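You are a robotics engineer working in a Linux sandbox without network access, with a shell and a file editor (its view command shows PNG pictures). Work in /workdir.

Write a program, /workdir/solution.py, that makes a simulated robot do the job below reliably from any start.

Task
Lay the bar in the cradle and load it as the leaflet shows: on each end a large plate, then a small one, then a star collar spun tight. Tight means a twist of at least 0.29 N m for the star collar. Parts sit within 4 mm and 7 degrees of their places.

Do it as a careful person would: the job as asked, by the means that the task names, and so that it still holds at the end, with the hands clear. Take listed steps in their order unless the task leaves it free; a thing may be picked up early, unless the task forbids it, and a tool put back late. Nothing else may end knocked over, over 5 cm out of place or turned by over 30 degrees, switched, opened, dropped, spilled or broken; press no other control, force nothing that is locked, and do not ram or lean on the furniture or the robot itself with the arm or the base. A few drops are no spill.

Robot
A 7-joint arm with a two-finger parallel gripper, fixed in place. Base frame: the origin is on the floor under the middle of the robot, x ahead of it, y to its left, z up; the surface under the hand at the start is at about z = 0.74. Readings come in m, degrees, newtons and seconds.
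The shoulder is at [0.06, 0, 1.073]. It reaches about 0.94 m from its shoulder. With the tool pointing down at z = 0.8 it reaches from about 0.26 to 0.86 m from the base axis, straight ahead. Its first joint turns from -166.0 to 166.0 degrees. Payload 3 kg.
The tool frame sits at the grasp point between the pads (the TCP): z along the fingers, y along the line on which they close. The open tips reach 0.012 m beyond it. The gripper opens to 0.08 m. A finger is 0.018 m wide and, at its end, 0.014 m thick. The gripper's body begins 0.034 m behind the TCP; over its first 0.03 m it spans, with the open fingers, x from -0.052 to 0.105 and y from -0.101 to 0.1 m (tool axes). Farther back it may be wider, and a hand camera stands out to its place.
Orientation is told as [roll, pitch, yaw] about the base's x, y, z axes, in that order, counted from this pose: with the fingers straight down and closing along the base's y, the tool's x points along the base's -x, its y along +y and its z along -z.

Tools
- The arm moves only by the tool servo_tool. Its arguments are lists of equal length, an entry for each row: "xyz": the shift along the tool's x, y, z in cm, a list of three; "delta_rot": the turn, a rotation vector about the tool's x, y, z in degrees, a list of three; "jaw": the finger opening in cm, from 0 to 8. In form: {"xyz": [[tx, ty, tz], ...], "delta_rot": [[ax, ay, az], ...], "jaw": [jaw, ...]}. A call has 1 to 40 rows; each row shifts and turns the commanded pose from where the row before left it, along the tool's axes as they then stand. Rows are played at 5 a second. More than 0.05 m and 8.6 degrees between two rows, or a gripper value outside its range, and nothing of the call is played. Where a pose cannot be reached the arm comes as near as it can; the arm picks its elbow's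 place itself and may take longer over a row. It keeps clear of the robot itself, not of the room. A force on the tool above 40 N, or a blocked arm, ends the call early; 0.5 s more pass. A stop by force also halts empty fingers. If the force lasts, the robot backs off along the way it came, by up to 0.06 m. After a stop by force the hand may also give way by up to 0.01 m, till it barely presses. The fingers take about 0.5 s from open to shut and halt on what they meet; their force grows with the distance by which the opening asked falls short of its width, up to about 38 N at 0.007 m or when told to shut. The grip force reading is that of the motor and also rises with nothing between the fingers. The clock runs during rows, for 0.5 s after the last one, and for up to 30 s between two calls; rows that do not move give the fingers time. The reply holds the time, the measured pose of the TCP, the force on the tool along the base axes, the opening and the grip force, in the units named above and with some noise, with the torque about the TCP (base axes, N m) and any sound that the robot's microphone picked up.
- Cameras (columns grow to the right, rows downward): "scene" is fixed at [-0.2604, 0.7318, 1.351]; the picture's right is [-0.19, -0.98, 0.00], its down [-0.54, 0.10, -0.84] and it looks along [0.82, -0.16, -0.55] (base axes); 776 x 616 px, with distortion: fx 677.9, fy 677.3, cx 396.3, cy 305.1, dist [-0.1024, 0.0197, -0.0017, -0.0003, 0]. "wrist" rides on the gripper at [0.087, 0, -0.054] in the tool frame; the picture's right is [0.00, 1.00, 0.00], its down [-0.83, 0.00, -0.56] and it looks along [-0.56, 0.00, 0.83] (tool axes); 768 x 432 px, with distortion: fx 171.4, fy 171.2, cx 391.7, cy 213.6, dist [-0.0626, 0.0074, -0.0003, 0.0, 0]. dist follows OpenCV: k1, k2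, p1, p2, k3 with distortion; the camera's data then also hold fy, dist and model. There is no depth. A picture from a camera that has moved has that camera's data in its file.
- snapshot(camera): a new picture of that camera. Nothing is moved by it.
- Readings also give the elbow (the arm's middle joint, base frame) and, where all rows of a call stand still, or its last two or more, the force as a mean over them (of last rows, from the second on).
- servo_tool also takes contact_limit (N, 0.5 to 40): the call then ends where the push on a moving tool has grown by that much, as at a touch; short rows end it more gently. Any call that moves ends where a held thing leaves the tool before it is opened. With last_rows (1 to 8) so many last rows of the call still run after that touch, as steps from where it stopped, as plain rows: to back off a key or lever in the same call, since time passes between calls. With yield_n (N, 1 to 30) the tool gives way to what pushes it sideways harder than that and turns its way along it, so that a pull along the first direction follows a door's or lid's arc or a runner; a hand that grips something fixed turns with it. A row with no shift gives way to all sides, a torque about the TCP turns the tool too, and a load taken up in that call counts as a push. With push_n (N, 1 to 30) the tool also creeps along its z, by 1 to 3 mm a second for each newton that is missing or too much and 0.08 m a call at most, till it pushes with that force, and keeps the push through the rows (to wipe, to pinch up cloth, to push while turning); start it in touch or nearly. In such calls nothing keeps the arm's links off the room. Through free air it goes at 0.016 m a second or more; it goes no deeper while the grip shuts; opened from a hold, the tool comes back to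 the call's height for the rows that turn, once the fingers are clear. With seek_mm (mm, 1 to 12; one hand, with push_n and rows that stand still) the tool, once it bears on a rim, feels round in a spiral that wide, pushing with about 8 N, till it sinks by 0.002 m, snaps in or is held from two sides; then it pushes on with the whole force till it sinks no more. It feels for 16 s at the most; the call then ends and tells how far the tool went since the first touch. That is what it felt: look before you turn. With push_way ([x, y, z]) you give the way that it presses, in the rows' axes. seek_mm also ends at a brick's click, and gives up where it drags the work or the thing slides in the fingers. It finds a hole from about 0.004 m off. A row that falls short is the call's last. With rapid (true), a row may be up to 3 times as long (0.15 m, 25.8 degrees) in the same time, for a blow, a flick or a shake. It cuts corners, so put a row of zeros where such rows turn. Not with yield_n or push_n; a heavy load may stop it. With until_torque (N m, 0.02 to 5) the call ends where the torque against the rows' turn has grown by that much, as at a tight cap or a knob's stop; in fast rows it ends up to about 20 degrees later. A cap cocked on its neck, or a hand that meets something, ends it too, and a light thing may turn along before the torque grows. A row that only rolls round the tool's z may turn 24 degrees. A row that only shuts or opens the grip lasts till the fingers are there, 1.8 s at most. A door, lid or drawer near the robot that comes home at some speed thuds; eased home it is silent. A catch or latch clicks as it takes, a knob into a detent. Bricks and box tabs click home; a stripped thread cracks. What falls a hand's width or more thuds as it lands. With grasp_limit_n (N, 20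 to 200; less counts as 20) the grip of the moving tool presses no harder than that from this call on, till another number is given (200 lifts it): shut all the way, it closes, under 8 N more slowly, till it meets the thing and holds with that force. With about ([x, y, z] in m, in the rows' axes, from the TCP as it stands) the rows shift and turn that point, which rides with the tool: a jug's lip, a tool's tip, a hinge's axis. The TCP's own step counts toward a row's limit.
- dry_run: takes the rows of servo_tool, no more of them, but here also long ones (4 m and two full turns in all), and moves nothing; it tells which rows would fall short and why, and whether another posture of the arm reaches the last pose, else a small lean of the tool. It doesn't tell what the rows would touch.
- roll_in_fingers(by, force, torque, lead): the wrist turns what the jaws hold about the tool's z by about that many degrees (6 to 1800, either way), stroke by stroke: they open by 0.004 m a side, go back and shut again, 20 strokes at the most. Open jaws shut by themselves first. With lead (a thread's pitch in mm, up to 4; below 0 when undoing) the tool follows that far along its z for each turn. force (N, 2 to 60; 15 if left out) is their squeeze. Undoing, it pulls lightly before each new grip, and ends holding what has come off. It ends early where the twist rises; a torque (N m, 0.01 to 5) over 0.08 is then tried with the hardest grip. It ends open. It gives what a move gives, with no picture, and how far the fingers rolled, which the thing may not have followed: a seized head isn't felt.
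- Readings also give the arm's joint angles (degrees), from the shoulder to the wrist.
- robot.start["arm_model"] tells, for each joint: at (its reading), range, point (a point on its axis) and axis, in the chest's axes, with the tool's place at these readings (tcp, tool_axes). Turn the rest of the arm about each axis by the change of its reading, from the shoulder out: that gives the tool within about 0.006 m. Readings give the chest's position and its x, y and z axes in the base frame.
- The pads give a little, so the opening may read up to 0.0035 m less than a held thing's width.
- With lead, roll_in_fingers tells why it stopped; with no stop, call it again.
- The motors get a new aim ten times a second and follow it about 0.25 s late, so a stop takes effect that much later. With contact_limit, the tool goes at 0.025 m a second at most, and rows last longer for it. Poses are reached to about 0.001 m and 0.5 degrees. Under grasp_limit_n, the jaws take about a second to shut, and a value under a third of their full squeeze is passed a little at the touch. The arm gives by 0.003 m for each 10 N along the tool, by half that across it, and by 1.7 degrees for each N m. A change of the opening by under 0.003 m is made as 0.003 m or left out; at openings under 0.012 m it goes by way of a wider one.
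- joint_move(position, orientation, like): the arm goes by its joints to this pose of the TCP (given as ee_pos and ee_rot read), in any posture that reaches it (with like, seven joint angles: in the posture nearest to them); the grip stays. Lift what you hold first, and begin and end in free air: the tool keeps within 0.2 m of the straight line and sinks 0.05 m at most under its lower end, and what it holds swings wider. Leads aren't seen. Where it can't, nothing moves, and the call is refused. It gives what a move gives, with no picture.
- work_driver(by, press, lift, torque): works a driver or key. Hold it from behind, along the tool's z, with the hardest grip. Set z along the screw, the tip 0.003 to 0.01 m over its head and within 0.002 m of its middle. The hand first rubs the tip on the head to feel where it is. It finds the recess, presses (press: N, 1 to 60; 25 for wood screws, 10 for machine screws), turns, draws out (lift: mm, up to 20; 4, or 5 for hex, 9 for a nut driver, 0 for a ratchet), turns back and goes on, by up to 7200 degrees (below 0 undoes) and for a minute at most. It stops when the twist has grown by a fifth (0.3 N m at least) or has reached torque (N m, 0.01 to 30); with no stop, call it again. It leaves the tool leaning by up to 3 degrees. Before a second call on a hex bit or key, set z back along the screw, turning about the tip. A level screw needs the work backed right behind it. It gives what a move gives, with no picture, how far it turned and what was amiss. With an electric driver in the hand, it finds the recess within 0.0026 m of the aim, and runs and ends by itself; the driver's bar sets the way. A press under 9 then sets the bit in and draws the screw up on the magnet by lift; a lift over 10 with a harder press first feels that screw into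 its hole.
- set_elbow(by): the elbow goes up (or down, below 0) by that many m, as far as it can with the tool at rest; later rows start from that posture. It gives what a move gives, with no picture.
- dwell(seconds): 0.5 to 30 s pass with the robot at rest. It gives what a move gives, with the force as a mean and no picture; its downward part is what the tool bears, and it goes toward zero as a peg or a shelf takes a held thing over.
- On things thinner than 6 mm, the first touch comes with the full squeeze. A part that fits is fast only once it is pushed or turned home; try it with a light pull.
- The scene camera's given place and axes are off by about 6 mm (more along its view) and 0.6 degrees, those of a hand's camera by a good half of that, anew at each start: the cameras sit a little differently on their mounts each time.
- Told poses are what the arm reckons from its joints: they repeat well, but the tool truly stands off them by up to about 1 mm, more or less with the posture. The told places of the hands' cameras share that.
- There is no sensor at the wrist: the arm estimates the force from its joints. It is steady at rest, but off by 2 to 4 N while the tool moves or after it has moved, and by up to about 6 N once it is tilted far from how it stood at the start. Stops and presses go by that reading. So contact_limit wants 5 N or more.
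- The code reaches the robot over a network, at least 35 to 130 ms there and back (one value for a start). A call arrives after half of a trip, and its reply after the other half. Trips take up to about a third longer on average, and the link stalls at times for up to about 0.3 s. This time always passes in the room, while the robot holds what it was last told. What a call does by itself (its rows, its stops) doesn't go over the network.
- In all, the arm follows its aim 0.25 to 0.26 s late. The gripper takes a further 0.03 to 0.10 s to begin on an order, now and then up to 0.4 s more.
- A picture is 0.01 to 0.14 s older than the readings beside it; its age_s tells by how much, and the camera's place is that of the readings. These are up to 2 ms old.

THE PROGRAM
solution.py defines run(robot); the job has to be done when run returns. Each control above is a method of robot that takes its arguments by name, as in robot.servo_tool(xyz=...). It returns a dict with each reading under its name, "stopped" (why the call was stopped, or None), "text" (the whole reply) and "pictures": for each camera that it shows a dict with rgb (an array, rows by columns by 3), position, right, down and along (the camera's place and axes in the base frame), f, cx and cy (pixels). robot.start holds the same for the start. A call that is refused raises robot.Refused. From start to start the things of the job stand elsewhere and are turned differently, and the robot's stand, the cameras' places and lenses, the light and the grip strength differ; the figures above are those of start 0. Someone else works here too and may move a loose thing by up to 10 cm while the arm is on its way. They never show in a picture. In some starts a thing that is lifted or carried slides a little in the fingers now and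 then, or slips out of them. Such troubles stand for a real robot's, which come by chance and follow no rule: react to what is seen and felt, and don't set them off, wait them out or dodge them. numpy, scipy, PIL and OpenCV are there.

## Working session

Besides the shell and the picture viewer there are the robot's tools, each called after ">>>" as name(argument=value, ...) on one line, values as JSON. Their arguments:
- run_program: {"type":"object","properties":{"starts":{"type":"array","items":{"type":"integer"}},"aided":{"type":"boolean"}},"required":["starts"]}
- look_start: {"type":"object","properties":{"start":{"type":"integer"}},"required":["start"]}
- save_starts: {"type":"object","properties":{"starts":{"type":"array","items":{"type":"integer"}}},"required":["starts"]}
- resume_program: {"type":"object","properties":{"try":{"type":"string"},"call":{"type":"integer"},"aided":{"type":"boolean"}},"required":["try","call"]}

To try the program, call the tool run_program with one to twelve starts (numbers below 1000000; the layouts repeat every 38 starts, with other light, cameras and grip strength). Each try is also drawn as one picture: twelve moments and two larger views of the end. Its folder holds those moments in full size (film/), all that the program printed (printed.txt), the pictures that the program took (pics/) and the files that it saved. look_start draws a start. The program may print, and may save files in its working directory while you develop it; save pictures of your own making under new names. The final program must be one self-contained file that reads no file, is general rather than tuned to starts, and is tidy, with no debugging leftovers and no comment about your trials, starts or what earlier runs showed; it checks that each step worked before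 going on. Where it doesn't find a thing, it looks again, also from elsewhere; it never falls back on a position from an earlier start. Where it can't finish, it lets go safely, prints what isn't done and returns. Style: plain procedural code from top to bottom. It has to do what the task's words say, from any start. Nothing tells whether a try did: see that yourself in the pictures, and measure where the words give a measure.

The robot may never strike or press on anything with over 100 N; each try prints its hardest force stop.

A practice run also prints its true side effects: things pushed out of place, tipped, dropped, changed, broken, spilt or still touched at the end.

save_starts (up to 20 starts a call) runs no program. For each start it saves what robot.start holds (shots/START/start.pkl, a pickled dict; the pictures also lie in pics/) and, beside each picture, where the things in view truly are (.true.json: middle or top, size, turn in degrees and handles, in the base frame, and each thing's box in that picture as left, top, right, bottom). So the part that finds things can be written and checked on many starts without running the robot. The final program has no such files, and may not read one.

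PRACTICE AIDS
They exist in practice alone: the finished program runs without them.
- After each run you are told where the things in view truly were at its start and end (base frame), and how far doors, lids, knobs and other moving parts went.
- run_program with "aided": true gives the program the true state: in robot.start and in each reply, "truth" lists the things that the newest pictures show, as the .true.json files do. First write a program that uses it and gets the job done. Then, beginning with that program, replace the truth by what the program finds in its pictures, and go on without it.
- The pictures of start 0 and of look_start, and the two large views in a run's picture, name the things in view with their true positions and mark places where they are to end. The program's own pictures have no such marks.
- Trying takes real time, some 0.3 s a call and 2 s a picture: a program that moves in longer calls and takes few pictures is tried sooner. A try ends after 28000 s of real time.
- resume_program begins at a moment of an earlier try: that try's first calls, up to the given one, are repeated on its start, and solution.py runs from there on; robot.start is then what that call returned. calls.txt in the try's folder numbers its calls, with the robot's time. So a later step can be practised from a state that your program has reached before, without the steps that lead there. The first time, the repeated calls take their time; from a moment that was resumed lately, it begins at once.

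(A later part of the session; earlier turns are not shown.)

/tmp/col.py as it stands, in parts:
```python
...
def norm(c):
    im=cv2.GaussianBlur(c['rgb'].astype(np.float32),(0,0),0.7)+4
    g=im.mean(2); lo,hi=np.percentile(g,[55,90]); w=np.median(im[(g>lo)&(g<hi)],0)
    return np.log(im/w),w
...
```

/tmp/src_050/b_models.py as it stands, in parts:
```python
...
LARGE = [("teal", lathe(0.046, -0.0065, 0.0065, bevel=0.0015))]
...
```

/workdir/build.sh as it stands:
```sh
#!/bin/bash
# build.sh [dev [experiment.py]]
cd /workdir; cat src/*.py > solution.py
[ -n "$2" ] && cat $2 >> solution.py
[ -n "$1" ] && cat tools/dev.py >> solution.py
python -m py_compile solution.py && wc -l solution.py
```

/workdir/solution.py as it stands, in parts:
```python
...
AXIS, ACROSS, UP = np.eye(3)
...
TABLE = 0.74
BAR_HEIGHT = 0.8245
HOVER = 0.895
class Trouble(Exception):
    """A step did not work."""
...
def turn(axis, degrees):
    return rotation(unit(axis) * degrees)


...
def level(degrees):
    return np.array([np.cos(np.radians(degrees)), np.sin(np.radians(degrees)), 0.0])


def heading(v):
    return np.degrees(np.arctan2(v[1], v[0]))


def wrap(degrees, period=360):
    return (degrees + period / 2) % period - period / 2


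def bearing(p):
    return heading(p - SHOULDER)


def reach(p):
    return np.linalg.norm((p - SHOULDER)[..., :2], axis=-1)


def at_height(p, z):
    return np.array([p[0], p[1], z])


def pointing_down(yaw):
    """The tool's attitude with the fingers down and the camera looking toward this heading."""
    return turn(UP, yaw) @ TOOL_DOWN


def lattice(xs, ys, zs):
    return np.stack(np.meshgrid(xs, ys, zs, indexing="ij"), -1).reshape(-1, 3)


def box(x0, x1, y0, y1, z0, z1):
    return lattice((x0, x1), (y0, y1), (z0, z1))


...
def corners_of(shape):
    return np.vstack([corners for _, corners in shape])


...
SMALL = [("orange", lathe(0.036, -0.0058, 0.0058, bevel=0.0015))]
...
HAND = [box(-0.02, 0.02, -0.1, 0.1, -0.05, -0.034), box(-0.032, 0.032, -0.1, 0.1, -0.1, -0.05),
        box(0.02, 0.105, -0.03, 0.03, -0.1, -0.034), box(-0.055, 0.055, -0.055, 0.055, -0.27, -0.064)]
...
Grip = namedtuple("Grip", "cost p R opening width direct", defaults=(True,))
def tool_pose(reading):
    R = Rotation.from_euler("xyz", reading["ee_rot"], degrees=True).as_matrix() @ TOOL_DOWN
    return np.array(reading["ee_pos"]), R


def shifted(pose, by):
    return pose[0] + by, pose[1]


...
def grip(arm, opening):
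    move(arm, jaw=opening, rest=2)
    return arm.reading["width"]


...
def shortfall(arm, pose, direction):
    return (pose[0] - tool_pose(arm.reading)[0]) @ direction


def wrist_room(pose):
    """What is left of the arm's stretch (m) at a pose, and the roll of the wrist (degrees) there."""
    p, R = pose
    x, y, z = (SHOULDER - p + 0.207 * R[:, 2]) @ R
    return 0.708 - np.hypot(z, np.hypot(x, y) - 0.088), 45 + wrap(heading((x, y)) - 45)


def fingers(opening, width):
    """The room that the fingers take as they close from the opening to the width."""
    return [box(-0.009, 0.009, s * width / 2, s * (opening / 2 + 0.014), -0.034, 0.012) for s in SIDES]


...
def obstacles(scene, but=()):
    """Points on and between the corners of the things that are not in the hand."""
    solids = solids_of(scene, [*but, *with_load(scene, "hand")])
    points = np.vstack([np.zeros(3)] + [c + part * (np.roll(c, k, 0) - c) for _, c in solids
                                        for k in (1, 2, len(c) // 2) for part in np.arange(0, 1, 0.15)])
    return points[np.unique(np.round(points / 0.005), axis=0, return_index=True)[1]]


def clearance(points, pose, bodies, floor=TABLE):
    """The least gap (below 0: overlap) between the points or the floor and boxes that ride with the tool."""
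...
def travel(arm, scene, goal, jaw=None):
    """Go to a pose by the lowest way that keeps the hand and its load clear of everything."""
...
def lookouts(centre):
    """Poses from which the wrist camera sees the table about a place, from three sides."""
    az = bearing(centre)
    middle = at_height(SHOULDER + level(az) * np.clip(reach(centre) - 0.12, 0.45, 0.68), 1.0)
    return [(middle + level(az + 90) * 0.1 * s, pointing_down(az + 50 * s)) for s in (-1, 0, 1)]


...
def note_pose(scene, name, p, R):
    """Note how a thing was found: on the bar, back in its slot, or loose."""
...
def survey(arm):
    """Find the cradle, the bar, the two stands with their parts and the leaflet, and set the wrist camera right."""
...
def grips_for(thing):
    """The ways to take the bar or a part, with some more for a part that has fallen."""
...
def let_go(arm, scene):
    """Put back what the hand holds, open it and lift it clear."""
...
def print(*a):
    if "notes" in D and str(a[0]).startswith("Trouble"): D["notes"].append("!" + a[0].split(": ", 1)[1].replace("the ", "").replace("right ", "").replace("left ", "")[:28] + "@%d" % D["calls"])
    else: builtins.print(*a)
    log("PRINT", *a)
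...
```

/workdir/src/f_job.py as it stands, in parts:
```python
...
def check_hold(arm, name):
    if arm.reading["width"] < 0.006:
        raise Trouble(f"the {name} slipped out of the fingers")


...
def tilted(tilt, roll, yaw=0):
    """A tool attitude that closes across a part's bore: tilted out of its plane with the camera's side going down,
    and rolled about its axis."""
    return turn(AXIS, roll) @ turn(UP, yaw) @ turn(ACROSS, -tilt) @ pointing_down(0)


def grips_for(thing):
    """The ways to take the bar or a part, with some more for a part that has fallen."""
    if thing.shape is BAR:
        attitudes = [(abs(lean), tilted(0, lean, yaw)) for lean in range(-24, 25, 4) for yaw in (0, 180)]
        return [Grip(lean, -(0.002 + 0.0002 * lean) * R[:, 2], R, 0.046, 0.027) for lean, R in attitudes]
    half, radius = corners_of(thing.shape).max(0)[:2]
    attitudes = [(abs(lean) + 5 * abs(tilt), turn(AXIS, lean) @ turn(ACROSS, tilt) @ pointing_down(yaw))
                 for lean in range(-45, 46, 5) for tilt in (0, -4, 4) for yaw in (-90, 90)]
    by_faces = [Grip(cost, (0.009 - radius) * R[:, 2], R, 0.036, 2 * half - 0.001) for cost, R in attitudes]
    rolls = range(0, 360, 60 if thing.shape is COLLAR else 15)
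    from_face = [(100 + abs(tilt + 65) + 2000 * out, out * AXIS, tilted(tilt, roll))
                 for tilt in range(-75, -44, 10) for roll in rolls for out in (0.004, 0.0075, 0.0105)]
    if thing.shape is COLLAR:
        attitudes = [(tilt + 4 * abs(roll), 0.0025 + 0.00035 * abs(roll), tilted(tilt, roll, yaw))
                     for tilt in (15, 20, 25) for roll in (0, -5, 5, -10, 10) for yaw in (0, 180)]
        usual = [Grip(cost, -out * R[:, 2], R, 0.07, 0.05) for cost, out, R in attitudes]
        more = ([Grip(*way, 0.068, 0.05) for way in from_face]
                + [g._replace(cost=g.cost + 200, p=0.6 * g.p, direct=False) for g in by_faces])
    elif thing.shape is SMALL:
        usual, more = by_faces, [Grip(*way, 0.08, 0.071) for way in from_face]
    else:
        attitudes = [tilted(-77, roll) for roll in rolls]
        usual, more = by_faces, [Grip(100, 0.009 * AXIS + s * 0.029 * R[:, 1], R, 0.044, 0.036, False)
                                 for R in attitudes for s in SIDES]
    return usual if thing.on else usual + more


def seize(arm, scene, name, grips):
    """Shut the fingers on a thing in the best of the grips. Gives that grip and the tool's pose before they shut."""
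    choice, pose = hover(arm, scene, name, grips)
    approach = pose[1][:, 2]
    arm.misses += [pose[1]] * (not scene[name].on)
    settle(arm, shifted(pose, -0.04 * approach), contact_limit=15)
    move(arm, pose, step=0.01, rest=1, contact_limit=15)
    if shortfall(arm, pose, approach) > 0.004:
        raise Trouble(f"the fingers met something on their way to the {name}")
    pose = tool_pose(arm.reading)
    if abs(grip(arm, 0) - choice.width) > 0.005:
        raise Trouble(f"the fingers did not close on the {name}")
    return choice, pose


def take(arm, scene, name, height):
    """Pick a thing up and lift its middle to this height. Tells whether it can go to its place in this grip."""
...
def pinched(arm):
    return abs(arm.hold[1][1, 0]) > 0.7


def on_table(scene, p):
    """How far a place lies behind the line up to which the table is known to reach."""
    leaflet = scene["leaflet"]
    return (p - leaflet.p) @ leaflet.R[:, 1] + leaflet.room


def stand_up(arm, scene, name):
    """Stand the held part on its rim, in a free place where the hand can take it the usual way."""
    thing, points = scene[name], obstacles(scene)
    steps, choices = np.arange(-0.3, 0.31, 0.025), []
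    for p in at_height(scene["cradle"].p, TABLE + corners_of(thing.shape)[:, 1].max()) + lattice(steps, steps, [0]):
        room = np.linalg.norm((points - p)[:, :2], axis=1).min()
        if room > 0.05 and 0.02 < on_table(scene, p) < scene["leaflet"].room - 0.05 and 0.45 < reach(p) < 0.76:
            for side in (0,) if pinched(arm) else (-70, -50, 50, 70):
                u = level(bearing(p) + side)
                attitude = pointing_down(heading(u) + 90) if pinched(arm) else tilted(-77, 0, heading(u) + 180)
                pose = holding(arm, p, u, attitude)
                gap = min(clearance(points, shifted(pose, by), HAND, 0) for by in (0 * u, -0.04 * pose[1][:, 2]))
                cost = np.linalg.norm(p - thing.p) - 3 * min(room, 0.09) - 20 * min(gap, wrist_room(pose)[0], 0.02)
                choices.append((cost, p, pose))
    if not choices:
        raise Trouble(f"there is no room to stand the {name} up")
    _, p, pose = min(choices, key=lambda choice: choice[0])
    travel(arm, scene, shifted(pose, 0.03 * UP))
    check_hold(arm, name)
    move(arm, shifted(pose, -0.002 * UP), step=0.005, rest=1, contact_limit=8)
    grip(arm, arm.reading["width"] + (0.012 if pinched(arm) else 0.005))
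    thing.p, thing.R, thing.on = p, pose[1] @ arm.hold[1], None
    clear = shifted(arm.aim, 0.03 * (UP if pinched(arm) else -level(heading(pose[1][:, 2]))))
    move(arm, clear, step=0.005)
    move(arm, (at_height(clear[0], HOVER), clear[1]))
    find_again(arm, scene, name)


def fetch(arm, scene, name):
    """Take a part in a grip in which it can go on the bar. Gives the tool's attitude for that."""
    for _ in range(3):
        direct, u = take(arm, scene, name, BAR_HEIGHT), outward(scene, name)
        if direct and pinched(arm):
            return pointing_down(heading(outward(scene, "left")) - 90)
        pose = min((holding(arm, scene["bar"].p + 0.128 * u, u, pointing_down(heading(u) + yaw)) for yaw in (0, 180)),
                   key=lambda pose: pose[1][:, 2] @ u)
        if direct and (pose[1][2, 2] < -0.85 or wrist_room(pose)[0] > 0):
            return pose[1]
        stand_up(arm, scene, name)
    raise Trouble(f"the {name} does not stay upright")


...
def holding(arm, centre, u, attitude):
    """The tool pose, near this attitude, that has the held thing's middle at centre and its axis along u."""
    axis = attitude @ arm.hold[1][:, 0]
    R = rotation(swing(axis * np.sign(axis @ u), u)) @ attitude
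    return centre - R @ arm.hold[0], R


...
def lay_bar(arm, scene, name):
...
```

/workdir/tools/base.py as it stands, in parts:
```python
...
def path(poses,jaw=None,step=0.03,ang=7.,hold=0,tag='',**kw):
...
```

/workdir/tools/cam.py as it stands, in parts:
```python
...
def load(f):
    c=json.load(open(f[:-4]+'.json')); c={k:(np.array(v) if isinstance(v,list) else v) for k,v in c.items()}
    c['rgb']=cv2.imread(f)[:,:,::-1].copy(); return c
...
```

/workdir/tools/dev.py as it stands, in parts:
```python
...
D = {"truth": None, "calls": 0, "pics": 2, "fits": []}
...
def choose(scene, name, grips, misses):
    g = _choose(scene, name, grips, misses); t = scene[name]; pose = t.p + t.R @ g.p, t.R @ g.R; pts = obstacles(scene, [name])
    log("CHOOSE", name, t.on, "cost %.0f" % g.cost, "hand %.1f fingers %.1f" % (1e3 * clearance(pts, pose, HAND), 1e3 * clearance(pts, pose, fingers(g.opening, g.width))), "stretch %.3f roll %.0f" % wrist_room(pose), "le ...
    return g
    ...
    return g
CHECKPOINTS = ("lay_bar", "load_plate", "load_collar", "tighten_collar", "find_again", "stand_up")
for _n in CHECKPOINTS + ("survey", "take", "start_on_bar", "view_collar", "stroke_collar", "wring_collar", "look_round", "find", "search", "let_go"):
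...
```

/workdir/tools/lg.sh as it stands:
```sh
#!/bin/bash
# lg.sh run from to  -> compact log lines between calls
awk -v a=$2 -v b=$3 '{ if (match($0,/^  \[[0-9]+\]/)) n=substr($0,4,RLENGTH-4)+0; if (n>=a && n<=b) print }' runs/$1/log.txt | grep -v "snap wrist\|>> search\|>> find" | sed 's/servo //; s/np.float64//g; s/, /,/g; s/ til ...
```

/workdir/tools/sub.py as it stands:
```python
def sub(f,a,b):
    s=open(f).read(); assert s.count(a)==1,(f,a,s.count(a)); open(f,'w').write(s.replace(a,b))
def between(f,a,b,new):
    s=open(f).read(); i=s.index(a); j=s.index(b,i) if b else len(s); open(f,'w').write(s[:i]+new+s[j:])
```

```bash
cd /workdir && tools/lg.sh 055_start21 182 187 200 | sed 's/ q \[[^]]*\]//'; tools/lg.sh 055_start21 207 211 200| sed 's/ q \[[^]]*\]//'; tools/lg.sh 055_start15 183 187 200| sed 's/ q \[[^]]*\]//';tools/lg.sh 055_start15 207 211 200| sed 's/ q \[[^]]*\]//'; tools/lg.sh 055_start12 140 144 200| sed 's/ q \[[^]]*\]//'; echo; tools/lg.sh 055_start24 182 189 200| sed 's/ q \[[^]]*\]//'; tools/lg.sh 055_start24 243 249 200| sed 's/ q \[[^]]*\]//'; tools/lg.sh 055_start36 134 140 200| sed 's/ q \[[^]]*\]//'; tools/lg.sh 055_start29 123 134 250
```

```text
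  [182] n32 j0.0 t413 p [0.318,0.5079,0.8152] [-1.0,76.9,172.6] F [1.6,-0.5,-2.1] w 0.0369 40.8  
  [183] n8 j0.0 t415 p [0.3177,0.5085,0.7876] [0.1,76.8,173.6] F [0.6,-0.7,-0.5] w 0.0369 41.2 STOP row 8: the force on the tool changed by as much as was asked
  [184] n2 j4.2 t416 p [0.3176,0.5087,0.7877] [0.2,76.8,173.7] F [0.9,0.3,3.6] w 0.0418 0.0  
  [185] n7 j4.2 t418 p [0.2882,0.5123,0.7862] [0.8,76.7,174.3] F [2.7,-3.3,-0.2] w 0.0418 0.1  
  [186] n4 j4.2 t420 p [0.2876,0.5114,0.8934] [1.4,76.6,174.9] F [2.9,-0.2,-1.7] w 0.0418 0.1  
>> look_round call 186
  [187] n29 j4.2 t426 p [0.3636,0.3835,0.9998] [0.2,0.0,13.4] F [-0.4,-0.7,0.7] w 0.0418 0.0  heard: thud
  [207] n8 j0.0 t481 p [0.3158,0.4581,0.7876] [-1.3,76.8,169.6] F [0.7,-0.3,0.4] w 0.0365 40.7 STOP row 8: the force on the tool changed by as much as was asked
  [208] n2 j4.1 t482 p [0.3158,0.4581,0.7878] [-1.5,76.8,169.5] F [1.1,-0.7,4.4] w 0.0415 0.1  
  [209] n7 j4.1 t484 p [0.2867,0.4629,0.7873] [-1.2,76.8,169.7] F [1.9,-1.8,3.2] w 0.0414 0.1  
  [210] n4 j4.1 t486 p [0.2862,0.4621,0.8937] [0.0,76.6,170.9] F [1.0,-1.1,-0.6] w 0.0415 0.1  
>> look_round call 210
  [211] n29 j4.1 t492 p [0.365,0.3453,0.9999] [0.2,0.0,11.0] F [-1.9,1.5,0.9] w 0.0415 0.0  heard: thud
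  [183] n8 j0.0 t459 p [0.3422,0.4559,0.7887] [-0.9,77.1,-171.1] F [-0.2,-4.2,-0.1] w 0.0356 29.9 STOP row 8: the force on the tool changed by as much as was asked
  [184] n2 j4.1 t460 p [0.3426,0.4559,0.7891] [-1.2,77.2,-171.5] F [0.6,-4.1,4.3] w 0.0406 0.1  
  [185] n6 j4.1 t462 p [0.3129,0.4512,0.7882] [-1.0,77.1,-171.2] F [0.3,-2.2,1.4] w 0.0406 0.0  
  [186] n4 j4.1 t464 p [0.3118,0.4505,0.895] [-0.7,77.0,-170.9] F [0.7,-1.7,0.1] w 0.0406 0.0  
>> look_round call 186
  [187] n32 j4.1 t471 p [0.3748,0.3361,0.9999] [0.2,-0.3,9.2] F [0.5,-1.6,-1.5] w 0.0406 0.0  
  [207] n8 j0.0 t521 p [0.3448,0.457,0.7887] [-0.5,76.9,-171.0] F [-1.5,-4.0,-2.1] w 0.0359 27.7 STOP row 8: the force on the tool changed by as much as was asked
  [208] n2 j4.1 t522 p [0.345,0.4569,0.7887] [-0.5,76.9,-171.1] F [-0.7,-5.0,1.7] w 0.0408 0.0  
  [209] n6 j4.1 t524 p [0.3149,0.4526,0.7891] [-0.5,76.9,-171.0] F [2.0,-4.1,2.4] w 0.0409 0.1  
  [210] n4 j4.1 t526 p [0.3147,0.4514,0.8954] [-0.2,76.7,-170.7] F [0.7,-1.0,1.6] w 0.0409 0.1  
>> look_round call 210
  [211] n31 j4.1 t533 p [0.3747,0.3355,1.0001] [0.1,0.0,9.1] F [-1.2,-1.1,1.1] w 0.0409 0.1  
  [140] n8 j0.0 t280 p [0.5766,0.3404,0.7873] [1.7,76.4,-96.6] F [-0.6,-0.3,-3.6] w 0.0358 24.5 STOP row 8: the force on the tool changed by as much as was asked
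  [141] n2 j4.1 t281 p [0.5767,0.3403,0.7873] [1.7,76.4,-96.6] F [-1.4,1.3,-0.1] w 0.0408 0.1  
  [142] n7 j4.1 t283 p [0.5719,0.3109,0.7876] [1.7,76.5,-96.6] F [-2.1,2.9,0.0] w 0.0408 0.1  
  [143] n4 j4.1 t284 p [0.5722,0.3102,0.8947] [1.4,76.3,-96.9] F [-2.7,-0.4,0.5] w 0.0408 0.0  
>> look_round call 143
  [144] set_e n0 j0.0 t287 p [0.5722,0.3104,0.8948] [1.8,76.5,-96.5] F [-2.2,2.3,-0.3] w 0.0408 0.1  out of reach,approached as far as the arm can: row 1

  [183] n15 j1.6 t412 p [0.2356,0.6404,0.9004] [0.0,0.1,154.7] F [1.7,-0.1,1.8] w 0.016 0.1  
POSE 0.82 [0.2337 0.6568 0.744 ] true (array([ 1., 2.,-2.]),0)
>> load_plate left large plate call 184
>> take left large plate 0.8245 call 184
CHOOSE left large plate None cost 100 hand 6.2 fingers 1.8 stretch 0.148 roll 7 lean 13
  [185] n14 j4.4 t420 p [0.2048,0.6599,0.8951] [0.3,-13.1,84.0] F [1.8,-0.4,0.3] w 0.0442 0.2  
MEASURE#26 True 0.83 moved 3.4 left large plate err ax 0.0 lat -1.5 z 0.5 yaw -37.0
  [187] n5 j4.4 t426 p [0.2038,0.6471,0.7941] [-0.1,-12.9,83.8] F [1.5,0.4,0.8] w 0.0442 0.0  
  [188] n2 j4.4 t426 p [0.2038,0.6472,0.7943] [-0.1,-12.9,83.8] F [1.5,0.4,0.8] w 0.0442 0.1  
  [189] n5 j4.4 t429 p [0.2063,0.6561,0.7663] [-0.6,-13.1,83.7] F [1.5,-0.1,1.0] w 0.0438 0.1 STOP row 5: the force on the tool changed by as much as was asked
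PRINT Trouble with the left large plate: the fingers met something on their way to the left large plate.
>> let_go call 189
  [243] n15 j4.1 t555 p [0.3743,0.5128,0.8996] [-0.2,0.2,138.1] F [1.5,-0.7,0.2] w 0.0413 0.0  
POSE 0.78 [0.3768 0.5006 0.7538] true (array([ 1.,-1.,-3.]),14)
>> take left large plate 0.8245 call 244
CHOOSE left large plate None cost 100 hand 5.0 fingers 6.6 stretch 0.246 roll -42 lean 27
  [245] n20 j4.4 t565 p [0.3631,0.523,0.8956] [12.8,-24.4,20.5] F [3.3,0.4,-1.1] w 0.0442 0.1  
MEASURE#29 True 0.73 moved 1.2 left large plate err ax 0.5 lat 2.4 z -3.2 yaw 19.2
  [247] n5 j4.4 t570 p [0.3523,0.5103,0.8039] [12.7,-24.4,21.0] F [1.7,-1.1,0.2] w 0.0442 0.0  
  [248] n2 j4.4 t571 p [0.3532,0.5101,0.803] [12.4,-24.8,21.1] F [1.4,0.1,-0.2] w 0.0442 0.1  
  [249] n5 j4.4 t573 p [0.3611,0.5183,0.7819] [12.3,-24.3,20.9] F [2.7,-0.9,0.1] w 0.0442 0.4 STOP row 4: the force on the tool changed by as much as was asked
PRINT Trouble with the left large plate: the fingers met something on their way to the left large plate.
>> let_go call 249
  [134] n15 j2.4 t267 p [0.1556,0.7675,0.9003] [0.0,0.0,163.0] F [1.0,-0.7,-0.5] w 0.0234 0.2  
POSE 0.75 [0.1509 0.7713 0.7819] true (array([ 1., 1.,-1.]),38)
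>> load_plate left small plate call 135
>> take left small plate 0.8245 call 135
CHOOSE left small plate None cost 108 hand 25.8 fingers -3.6 stretch 0.086 roll -101 lean 26
  [136] n29 j8.0 t280 p [0.1529,0.769,0.8948] [25.3,3.9,-16.2] F [0.5,0.0,0.7] w 0.08 0.1  
MEASURE#31 True 0.81 moved 1.8 left small plate err ax -0.4 lat -0.3 z -1.1 yaw 87.1
  [138] n4 j8.0 t284 p [0.1481,0.7509,0.8206] [25.4,3.9,-14.6] F [-0.4,0.9,0.3] w 0.08 0.1  
  [139] n2 j8.0 t285 p [0.1487,0.751,0.8213] [25.8,3.4,-14.5] F [-0.4,0.9,0.3] w 0.08 0.1  
  [140] n6 j8.0 t288 p [0.1512,0.7673,0.797] [24.7,4.0,-14.7] F [-1.2,-0.7,3.8] w 0.08 0.1 STOP row 6: the force on the tool changed by as much as was asked
PRINT Trouble with the left small plate: the fingers met something on their way to the left small plate.
>> let_go call 140
POSE 0.77 [0.4276 0.4463 0.7455] true (array([-0., 0.,-1.]),0)
>> load_plate right large plate call 123
>> take right large plate 0.8245 call 123
CHOOSE right large plate None cost 100 hand -11.1 fingers 1.8 stretch 0.178 roll 92 lean 13
  [124] n6 j4.4 t317 p [0.448,0.4669,0.8952] [-0.2,-13.3,135.4] F [-1.9,-1.2,-0.5] w 0.044 0.1 q [9,30,41,115,-8,41,-84]  
MEASURE#15 True 0.81 moved 1.3 right large plate err ax 1.2 lat 0.9 z 0.5 yaw 23.0
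  [126] n5 j4.4 t322 p [0.4543,0.4609,0.7943] [0.2,-13.0,135.4] F [-0.1,-0.6,1.1] w 0.044 0.0 q [14,41,33,114,-15,32,-82]  
  [127] n2 j4.4 t324 p [0.4547,0.4617,0.7941] [0.2,-13.0,135.4] F [-1.5,-2.4,1.0] w 0.044 0.0 q [14,41,33,113,-15,32,-82]  
  [128] n5 j4.4 t326 p [0.4486,0.4682,0.7559] [-0.2,-13.0,135.5] F [0.5,-3.1,1.5] w 0.044 0.0 q [17,46,30,112,-18,29,-80]  
  [129] n2 j0.0 t328 p [0.4485,0.4682,0.7558] [-0.1,-12.8,135.6] F [-0.4,-3.2,1.4] w 0.0367 43.8 q [18,46,30,112,-18,29,-80]  
  [130] n7 j0.0 t330 p [0.4486,0.468,0.8313] [-0.8,-12.4,135.9] F [-0.3,-4.3,-13.7] w 0.0367 43.9 q [14,36,34,115,-13,34,-82]  
<< take False
>> stand_up right large plate call 130
  [131] n40 j0.0 t337 p [0.5215,0.3487,0.8641] [38.7,-16.3,8.5] F [-2.6,-1.9,-5.6] w 0.0367 44.5 q [-24,40,62,133,47,-1,-39] STOP row 22: the arm was blocked (forearm on something outside)
PRINT Trouble with the right large plate: row 22: the arm was blocked (forearm on something outside)
>> let_go call 131
  [132] n27 j0.0 t343 p [0.4584,0.4692,0.8303] [0.1,-13.3,135.5] F [1.5,-1.0,-0.1] w 0.0372 43.4 q [6,42,42,112,-22,38,-77] STOP row 27: the force on the tool passed its limit at 42 N 
  [133] n17 j0.0 t345 p [0.4587,0.4691,0.8298] [0.4,-13.5,135.7] F [2.6,-0.2,0.2] w 0.0372 44.0 q [6,42,42,112,-22,38,-77] STOP row 3: the force on the tool changed by as much as was asked
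  [134] n2 j5.3 t346 p [0.4589,0.4689,0.8311] [0.3,-13.2,135.3] F [2.6,-2.1,2.6] w 0.0529 0.1 q [6,42,42,112,-22,38,-77]  hardest press of base,trunk or arm so far: 47 N
```

```bash
cd /workdir && ./build.sh && ls runs/055_start36/state* && grep "CHOOSE left small\|STOP" runs/055_start36/log.txt | cut -c1-150 | tail -17 && cat > /tmp/t.py <<'E'
import pickle,glob,sys
sys.path.insert(0,'/workdir')
from solution import *
scene=pickle.load(open('runs/055_start36/state_135.pkl','rb'))[1][0]
n='left small plate'; t=scene[n]; t.shape=SMALL; st=scene['left stand']
print(((t.p-st.p)@st.R).round(3),(t.R[:,0]@st.R).round(2), 'stand heading rel',heading(st.R[:,0])-bearing(st.p))
pts=obstacles(scene,[n]); out=[]
for g in grips_for(t):
    pose=t.p+t.R@g.p,t.R@g.R
    h,f=clearance(pts,pose,HAND),clearance(pts,pose,fingers(g.opening,g.width)); s,r=wrist_room(pose)
    out.append((round(1e3*min(h-.006,f),1),round(1e3*h),round(1e3*f,1),round(s,3),round(r),round(g.cost),round(np.degrees(np.arccos(-pose[1][2,2]))),round(np.degrees(np.arcsin(pose[1][2,1])))))
for o in sorted(out,reverse=True)[:25]: print(*o)
E
python /tmp/t.py
```

```text
1272 solution.py
runs/055_start36/state_114.pkl
runs/055_start36/state_123.pkl
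runs/055_start36/state_135.pkl
runs/055_start36/state_141.pkl
runs/055_start36/state_153.pkl
runs/055_start36/state_159.pkl
runs/055_start36/state_172.pkl
runs/055_start36/state_178.pkl
runs/055_start36/state_190.pkl
runs/055_start36/state_196.pkl
runs/055_start36/state_208.pkl
runs/055_start36/state_214.pkl
runs/055_start36/state_226.pkl
runs/055_start36/state_232.pkl
runs/055_start36/state_244.pkl
runs/055_start36/state_250.pkl
runs/055_start36/state_262.pkl
runs/055_start36/state_33.pkl
runs/055_start36/state_45.pkl
runs/055_start36/state_6.pkl
runs/055_start36/state_61.pkl
runs/055_start36/state_77.pkl
runs/055_start36/state_93.pkl
  [21] servo n15 j8.0 t45 p [0.3629, 0.6252, 0.8318] [0.4, -0.3, 79.3] F [0.4, -0.9, -0.8] w 0.08 0.0 q [68, 43, -4, 92, 5, 45, -18] STOP stopped in r
CHOOSE left small plate left stand cost 0 hand 49.7 fingers 14.4 stretch 0.032 roll -44 lean 0
CHOOSE left small plate None cost 108 hand 25.8 fingers -3.6 stretch 0.086 roll -101 lean 26
  [140] servo n6 j8.0 t288 p [0.1512, 0.7673, 0.797] [24.7, 4.0, -14.7] F [-1.2, -0.7, 3.8] w 0.08 0.1 q [92, 54, -9, 88, 21, 15, 85] STOP stopped in 
CHOOSE left small plate None cost 108 hand 20.8 fingers -5.0 stretch 0.017 roll 192 lean 26
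  [158] servo n6 j8.0 t329 p [0.1582, 0.7746, 0.7964] [-24.8, 5.0, -95.6] F [-1.1, 1.5, -0.2] w 0.08 0.1 q [56, 72, 39, 60, -14, 56, -186] STOP stoppe
CHOOSE left small plate None cost 118 hand 0.2 fingers -5.8 stretch 0.042 roll 181 lean 33
  [177] servo n6 j8.0 t376 p [0.1603, 0.7728, 0.7993] [-32.0, 5.5, -111.5] F [1.2, 1.6, -2.1] w 0.08 0.1 q [55, 66, 34, 72, 2, 41, -182] STOP stopped 
CHOOSE left small plate None cost 118 hand 10.8 fingers -3.1 stretch 0.089 roll -100 lean 36
  [195] servo n5 j8.0 t426 p [0.1468, 0.7681, 0.8011] [33.5, -11.7, -7.1] F [0.4, 1.8, 0.1] w 0.08 0.1 q [106, 57, -23, 92, 24, 3, 79] STOP stopped in
CHOOSE left small plate None cost 131 hand -1.6 fingers -5.5 stretch 0.093 roll -5 lean 47
CHOOSE left small plate None cost 125 hand -2.6 fingers -5.2 stretch 0.081 roll -64 lean 36
  [231] servo n5 j8.0 t512 p [0.1578, 0.7861, 0.7989] [35.9, -2.1, 10.7] F [1.0, 2.1, 1.4] w 0.08 0.0 q [86, 56, 1, 83, 50, 8, 26] STOP stopped in row
CHOOSE left small plate None cost 121 hand -0.8 fingers -5.8 stretch -0.003 roll 166 lean 39
  [249] servo n5 j8.0 t554 p [0.1615, 0.7959, 0.7994] [-36.8, -11.7, -121.7] F [1.7, 0.5, 1.5] w 0.08 0.1 q [63, 78, 29, 43, 11, 64, -169] STOP stoppe
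CHOOSE left small plate None cost 118 hand 13.2 fingers 0.6 stretch 0.060 roll -95 lean 30
  [267] servo n6 j8.0 t604 p [0.1521, 0.7967, 0.797] [26.8, 12.6, -14.3] F [1.3, 2.5, 1.7] w 0.08 0.1 q [92, 59, -10, 78, 43, 19, 68] STOP stopped in 
[0.024 0.002 0.042] [-0.61  0.03  0.79] stand heading rel 45.77476020623767
16.0 24 16.0 0.0 220 141 7 0
15.4 30 15.4 0.026 222 131 3 0
14.4 35 14.4 0.05 -135 121 13 0
13.9 22 13.9 -0.002 220 135 7 0
13.3 40 13.3 0.068 -130 131 23 0
13.2 28 13.2 0.025 222 125 3 0
11.8 33 11.8 0.048 -135 115 13 0
11.3 19 11.3 -0.003 220 128 7 0
11.0 37 11.0 0.067 -130 125 23 0
10.3 25 10.3 0.023 222 118 3 0
9.9 23 9.9 0.026 -132 141 12 9
9.7 29 9.7 0.047 -129 131 9 9
9.1 29 9.1 0.046 -135 108 13 0
8.8 34 8.8 0.065 -130 118 23 0
8.4 35 8.4 0.064 -124 121 15 9
8.3 29 8.3 0.009 212 131 10 -10
8.2 35 8.2 0.037 214 121 15 -10
7.7 40 7.7 0.076 -117 131 24 9
7.7 23 7.7 -0.023 211 141 13 -10
7.7 21 7.7 0.024 -132 135 12 9
7.3 27 7.3 0.045 -129 125 9 9
7.2 40 7.2 0.061 217 131 24 -10
6.1 32 6.1 0.062 -124 115 15 9
6.1 27 6.1 0.007 212 125 10 -10
5.6 37 5.6 0.075 -117 125 24 9
```

```bash
cd /workdir && cp -r src /tmp/src_055 && python - <<'E'
exec(open('tools/sub.py').read())
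f='src/f_job.py'
sub(f,'''    from_face = [(100 + abs(tilt + 65) + 2000 * out, out * AXIS, tilted(tilt, roll))
                 for tilt in range(-75, -44, 10) for roll in rolls for out in (0.004, 0.0075, 0.0105)]
''','''    from_face = [Grip(100 + abs(tilt + 65) + 2000 * out + flip / 4, out * AXIS, tilted(tilt, roll) @ turn(UP, flip),
                      0.08, 0.071, not flip)
                 for tilt in range(-75, -44, 10) for roll in rolls for out in (0.004, 0.0075, 0.0105) for flip in (0, 180)]
''')
sub(f,'''        more = ([Grip(*way, 0.068, 0.05) for way in from_face]''','''        more = ([g._replace(opening=0.068, width=0.05) for g in from_face]''')
sub(f,'''by_faces, [Grip(*way, 0.08, 0.071) for way in from_face]''','''by_faces, from_face''')
sub(f,'''Grip(100, 0.009 * AXIS + s * 0.029''','''Grip(100, V["depth"] * AXIS + s * 0.029''')
sub(f,'''    move(arm, pose, step=0.01, rest=1, contact_limit=15)
    if shortfall(arm, pose, approach) > 0.004:
''','''    move(arm, pose, step=0.01, rest=1, contact_limit=15)
    if scene[name].shape is LARGE and not choice.direct and 0.003 < shortfall(arm, pose, approach) < 0.015:
        move(arm, rest=5, push_n=8, seek_mm=4)
        arm.aim = tool_pose(arm.reading)
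        move(arm, shifted(arm.aim, shortfall(arm, pose, approach) * approach), rest=1, contact_limit=15)
    if shortfall(arm, pose, approach) > 0.004:
''')
between(f,'def stand_up(','def fetch(','''def free_place(arm, scene, name):
    """Where to set the held part down so that the hand can take it anew: on its rim if the hand can do that,
    else flat. Gives its middle and the tool's pose."""
    thing, points = scene[name], obstacles(scene)
    half, radius = corners_of(thing.shape).max(0)[:2]
    steps, choices = np.arange(-0.3, 0.31, 0.025), []
    for p in at_height(scene["cradle"].p, TABLE + radius) + lattice(steps, steps, [0]):
        room = np.linalg.norm((points - p)[:, :2], axis=1).min()
        if room > 0.05 and 0.02 < on_table(scene, p) < scene["leaflet"].room - 0.05 and 0.45 < reach(p) < 0.76:
            ways = [(0, p, level(bearing(p)), pointing_down(bearing(p) + 90))] if pinched(arm) else [
                (0.3, at_height(p, TABLE + half), UP, pointing_down(bearing(p))),
                *[(0, p, level(yaw), tilted(-77, 0, yaw + 180)) for yaw in bearing(p) + [-70, -50, 50, 70]]]
            for cost, centre, u, attitude in ways:
                pose = holding(arm, centre, u, attitude)
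                gap = min(clearance(points, shifted(pose, -back * pose[1][:, 2]), HAND + WRIST, TABLE - 0.015)
                          for back in (0, 0.04))
                cost += np.linalg.norm(p - thing.p) - 3 * min(room, 0.09) - 20 * min(gap, wrist_room(pose)[0], 0.02)
                choices.append((cost, centre, pose))
    if not choices:
        raise Trouble(f"there is no room to set the {name} down")
    return min(choices, key=lambda choice: choice[0])[1:]


def set_down(arm, scene, name):
    thing, (p, pose) = scene[name], free_place(arm, scene, name)
    travel(arm, scene, shifted(pose, 0.03 * UP))
    check_hold(arm, name)
    move(arm, shifted(pose, -0.002 * UP), step=0.005, rest=1, contact_limit=8)
    grip(arm, arm.reading["width"] + (0.012 if pinched(arm) else V["open"]))
    thing.p, thing.R, thing.on = p, pose[1] @ arm.hold[1], None
    clear = shifted(arm.aim, -0.03 * (pose[1][:, 2] if V["axial"] or pinched(arm) else level(heading(pose[1][:, 2]))))
    move(arm, clear, step=0.005)
    move(arm, (at_height(clear[0], HOVER), clear[1]))
    find_again(arm, scene, name)


''')
sub(f,'''    for _ in range(3):
        direct, u = take(''','''    for _ in range(4):
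        direct, u = take(''')
sub(f,'''        stand_up(arm, scene, name)
''','''        set_down(arm, scene, name)
''')
sub('src/b_models.py','PADS = ','WRIST = [box(-0.055, 0.055, -0.14, 0.14, -0.33, -0.13)]\nV = dict(depth=0.012, open=0.004, axial=True)\nPADS = ')
sub('tools/dev.py','"stand_up")','"set_down")')
E
cat > tools/exp_bore.py <<'E'

VARIANTS = [dict(depth=0.012, open=0.0031, axial=True), dict(depth=0.012, open=0.0031, axial=False),
            dict(depth=0.012, open=0.005, axial=True), dict(depth=0.014, open=0.004, axial=True)]
_find_again = find_again
def find_again(arm, scene, name):
    thing = scene[name]
    if abs(arm.reading["joint angles"][2]) > 40: arm.reading = arm.robot.set_elbow(by=0.3)
    travel(arm, scene, lookouts(thing.p)[1]); D["thud"] = "thud" in arm.reading["text"]
    if abs(arm.reading["joint angles"][2]) > 55:
        arm.reading = arm.robot.joint_move(position=arm.reading["ee_pos"], orientation=arm.reading["ee_rot"], like=[bearing(thing.p), 10, 0, 120, 0, 55, 0]); arm.aim = tool_pose(arm.reading)
    arm.robot.snapshot(camera="wrist")
    T = D["truth"]; T = (T["things"] if isinstance(T, dict) else T)
    t = min([t for t in T if "large" in t["name"]], key=lambda t: np.linalg.norm((t["centre"] - scene["right large plate"].p)[:2]) * -1)
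    D["t"] = t; D["moved"] = np.linalg.norm((t["centre"] - thing.p)[:2])
    if abs(t["tilt"] - 90) < 3: note_pose(scene, name, np.array(t["centre"]), turn(UP, t["yaw"] + 90))
    elif abs(t["tilt"] - 90) > 88: note_pose(scene, name, np.array(t["centre"]), turn(ACROSS, -90))
    else: thing.p = np.array(t["centre"]); _find_again(arm, scene, name)
def topple(arm, scene, name):
    thing = scene[name]; u = level(heading(thing.R[:, 0])); pts = obstacles(scene, [name])
    u = max((u, -u), key=lambda u: min(0.09, np.linalg.norm((pts - thing.p - 0.05 * u)[:, :2], axis=1).min(), on_table(scene, thing.p + 0.05 * u) + 0.03))
    R = pointing_down(bearing(thing.p) + 20 + wrap(heading(u) + 90 - bearing(thing.p) - 20, 180))
    a = at_height(thing.p - 0.032 * u, 0.83)
    travel(arm, scene, (at_height(a, HOVER), R), jaw=0)
    move(arm, (a, R)); move(arm, (a + 0.03 * u, R), (at_height(a + 0.03 * u, HOVER), R), step=0.01)
    thing.p = thing.p + 0.05 * u; find_again(arm, scene, name)
def experiment(robot):
    arm = SimpleNamespace(robot=robot, reading=robot.start, aim=tool_pose(robot.start), jaw=0.08,
                          shift=np.zeros(3), hold=None, taken=None, misses=[])
    scene = survey(arm); name = "left large plate"; out = []; D["notes"] = []
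    k0 = int(1e5 * abs(scene["bar"].p[0])) % 4
    try:
        take(arm, scene, "bar", 0.865)
        scene["bar"].on = "hand"
        u = scene["cradle"].R[:, 0]
        move(arm, arm.taken, step=0.01); grip(arm, 0.05); scene["bar"].on = None; move(arm, (at_height(arm.aim[0], HOVER), arm.aim[1]))
        lay_bar(arm, scene, "bar")
        take(arm, scene, name, BAR_HEIGHT); set_down(arm, scene, name)
        for k in range(k0, k0 + 8):
            V.update(VARIANTS[k % 4]); arm.misses = []; seeks = D.get("seeks", 0)
            if abs(scene[name].R[2, 0]) < 0.3: topple(arm, scene, name)
            try:
                direct = take(arm, scene, name, BAR_HEIGHT); set_down(arm, scene, name)
                res = "%s%s%.0f%s" % ("pinch " * direct, "UP" if abs(D["t"]["tilt"] - 90) < 3 else "fell", 1e3 * D["moved"], "thud" * D["thud"])
            except Trouble as t:
                res = str(t)[12:30]; let_go(arm, scene); find_again(arm, scene, name)
            out.append("V%d%s:%s@%d" % (k % 4, "s" * (D.get("seeks", 0) - seeks), res, D["calls"]))
    finally: builtins.print(" ".join(out))
_move = move
def move(arm, *a, **k):
    if "seek_mm" in k: D["seeks"] = D.get("seeks", 0) + 1
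    return _move(arm, *a, **k)
E
python - <<'E'
exec(open('/workdir/tools/sub.py').read())
between('/workdir/tools/exp_bore.py','        take(arm, scene, "bar", 0.865)','        lay_bar(','')
E
./build.sh dev tools/exp_bore.py; cat > /tmp/t.py <<'E'
import pickle,glob,sys,time
sys.path.insert(0,'/workdir')
from solution import *
for run,call in (('055_start21',181),('055_start24',370),('055_start29',130)):
    a,(scene,n)=pickle.load(open(f'runs/{run}/state_{call}.pkl','rb')); arm=SimpleNamespace(**a); scene[n].shape=LARGE
    t0=time.time(); p,pose=free_place(arm,scene,n); print(p,pose[1][:,2],time.time()-t0,clearance(obstacles(scene),pose,HAND+WRIST,0))
scene=pickle.load(open('runs/055_start36/state_135.pkl','rb'))[1][0]
n='left small plate'; t=scene[n]; t.shape=SMALL; t0=time.time(); g=choose(scene,n,grips_for(t),[]); print(g.cost,g.direct,time.time()-t0)
arm=SimpleNamespace(hold=(-g.p@g.R,g.R.T)); t.on='hand'; p,pose=free_place(arm,scene,n); print(p,pose[1][:,2],wrist_room(pose))
E
cd /tmp && (cd /workdir && python /tmp/t.py; cat log.txt | tail -1; rm -f log.txt)
```

```text
1418 solution.py
[0.3292 0.5363 0.786 ] [ 0.9678 -0.1129 -0.225 ] 3.3157107830047607 0.0633187753447796
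[0.3967 0.4693 0.786 ] [ 0.972   0.0738 -0.2233] 3.4181745052337646 0.01654100071559185
[0.6306 0.2229 0.786 ] [ 0.3118  0.9231 -0.225 ] 2.7012670040130615 0.03821178038394785
108.0 True 5.629817485809326
[0.056  0.7233 0.776 ] [ 0.8499  0.3147 -0.4226] (np.float64(0.080653978268453), np.float64(76.25006687986905))
PRINT [0.056  0.7233 0.776 ] [ 0.8499  0.3147 -0.4226] (np.float64(0.080653978268453), np.float64(76.25006687986905))
```

```bash
cd /workdir && cp solution.py /tmp/sol_exp.py && ./build.sh && cat > /tmp/t.py <<'E'
import pickle,glob,sys
sys.path.insert(0,'/workdir')
from solution import *
scene=pickle.load(open('runs/055_start36/state_135.pkl','rb'))[1][0]
n='left small plate'; t=scene[n]; t.shape=SMALL; st=scene['left stand']
pts=obstacles(scene,[n]); out=[]
for g in grips_for(t):
    pose=t.p+t.R@g.p,t.R@g.R
    h,f=clearance(pts,pose,HAND),clearance(pts,pose,fingers(g.opening,g.width)); s,r=wrist_room(pose)
    fault=min(0,s+.004,(142-abs(r-45))/1000,h-.006,f)
    out.append((round(1e4*fault-g.cost-0.02*abs(r-20)),round(1e3*h),round(1e3*f,1),round(s,3),round(r),round(g.cost),g.direct,round(np.degrees(np.arccos(-pose[1][2,2]))),round(np.degrees(np.arcsin(pose[1][2,1])))))
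for o in sorted(out,reverse=True)[:14]: print(*o)
E
python /tmp/t.py
```

```text
1287 solution.py
-146 26 -3.6 0.086 -101 108 True 26 25
-150 23 -2.3 0.09 -90 125 True 29 25
-150 20 -3.0 0.088 -90 118 True 29 25
-152 28 -3.5 0.089 -100 115 True 26 25
-153 30 2.3 0.033 34 153 False 15 10
-154 30 9.1 0.046 45 153 False 13 0
-154 29 3.7 0.06 56 153 False 15 -9
-156 30 -1.9 0.091 -100 121 True 26 25
-156 3 -3.4 0.107 -72 121 True 38 36
-160 33 5.5 0.035 34 160 False 15 10
-161 33 11.8 0.048 45 160 False 13 0
-161 33 6.1 0.062 56 160 False 15 -9
-161 33 0.6 0.076 68 160 False 20 -18
-161 25 -2.8 0.092 -90 131 True 29 25
```

```bash
cd /workdir && sed -i 's|2000 \* out + flip / 4,|2000 * out + flip / 12,|' src/f_job.py && ./build.sh dev tools/exp_bore.py
```

```text
1418 solution.py
```

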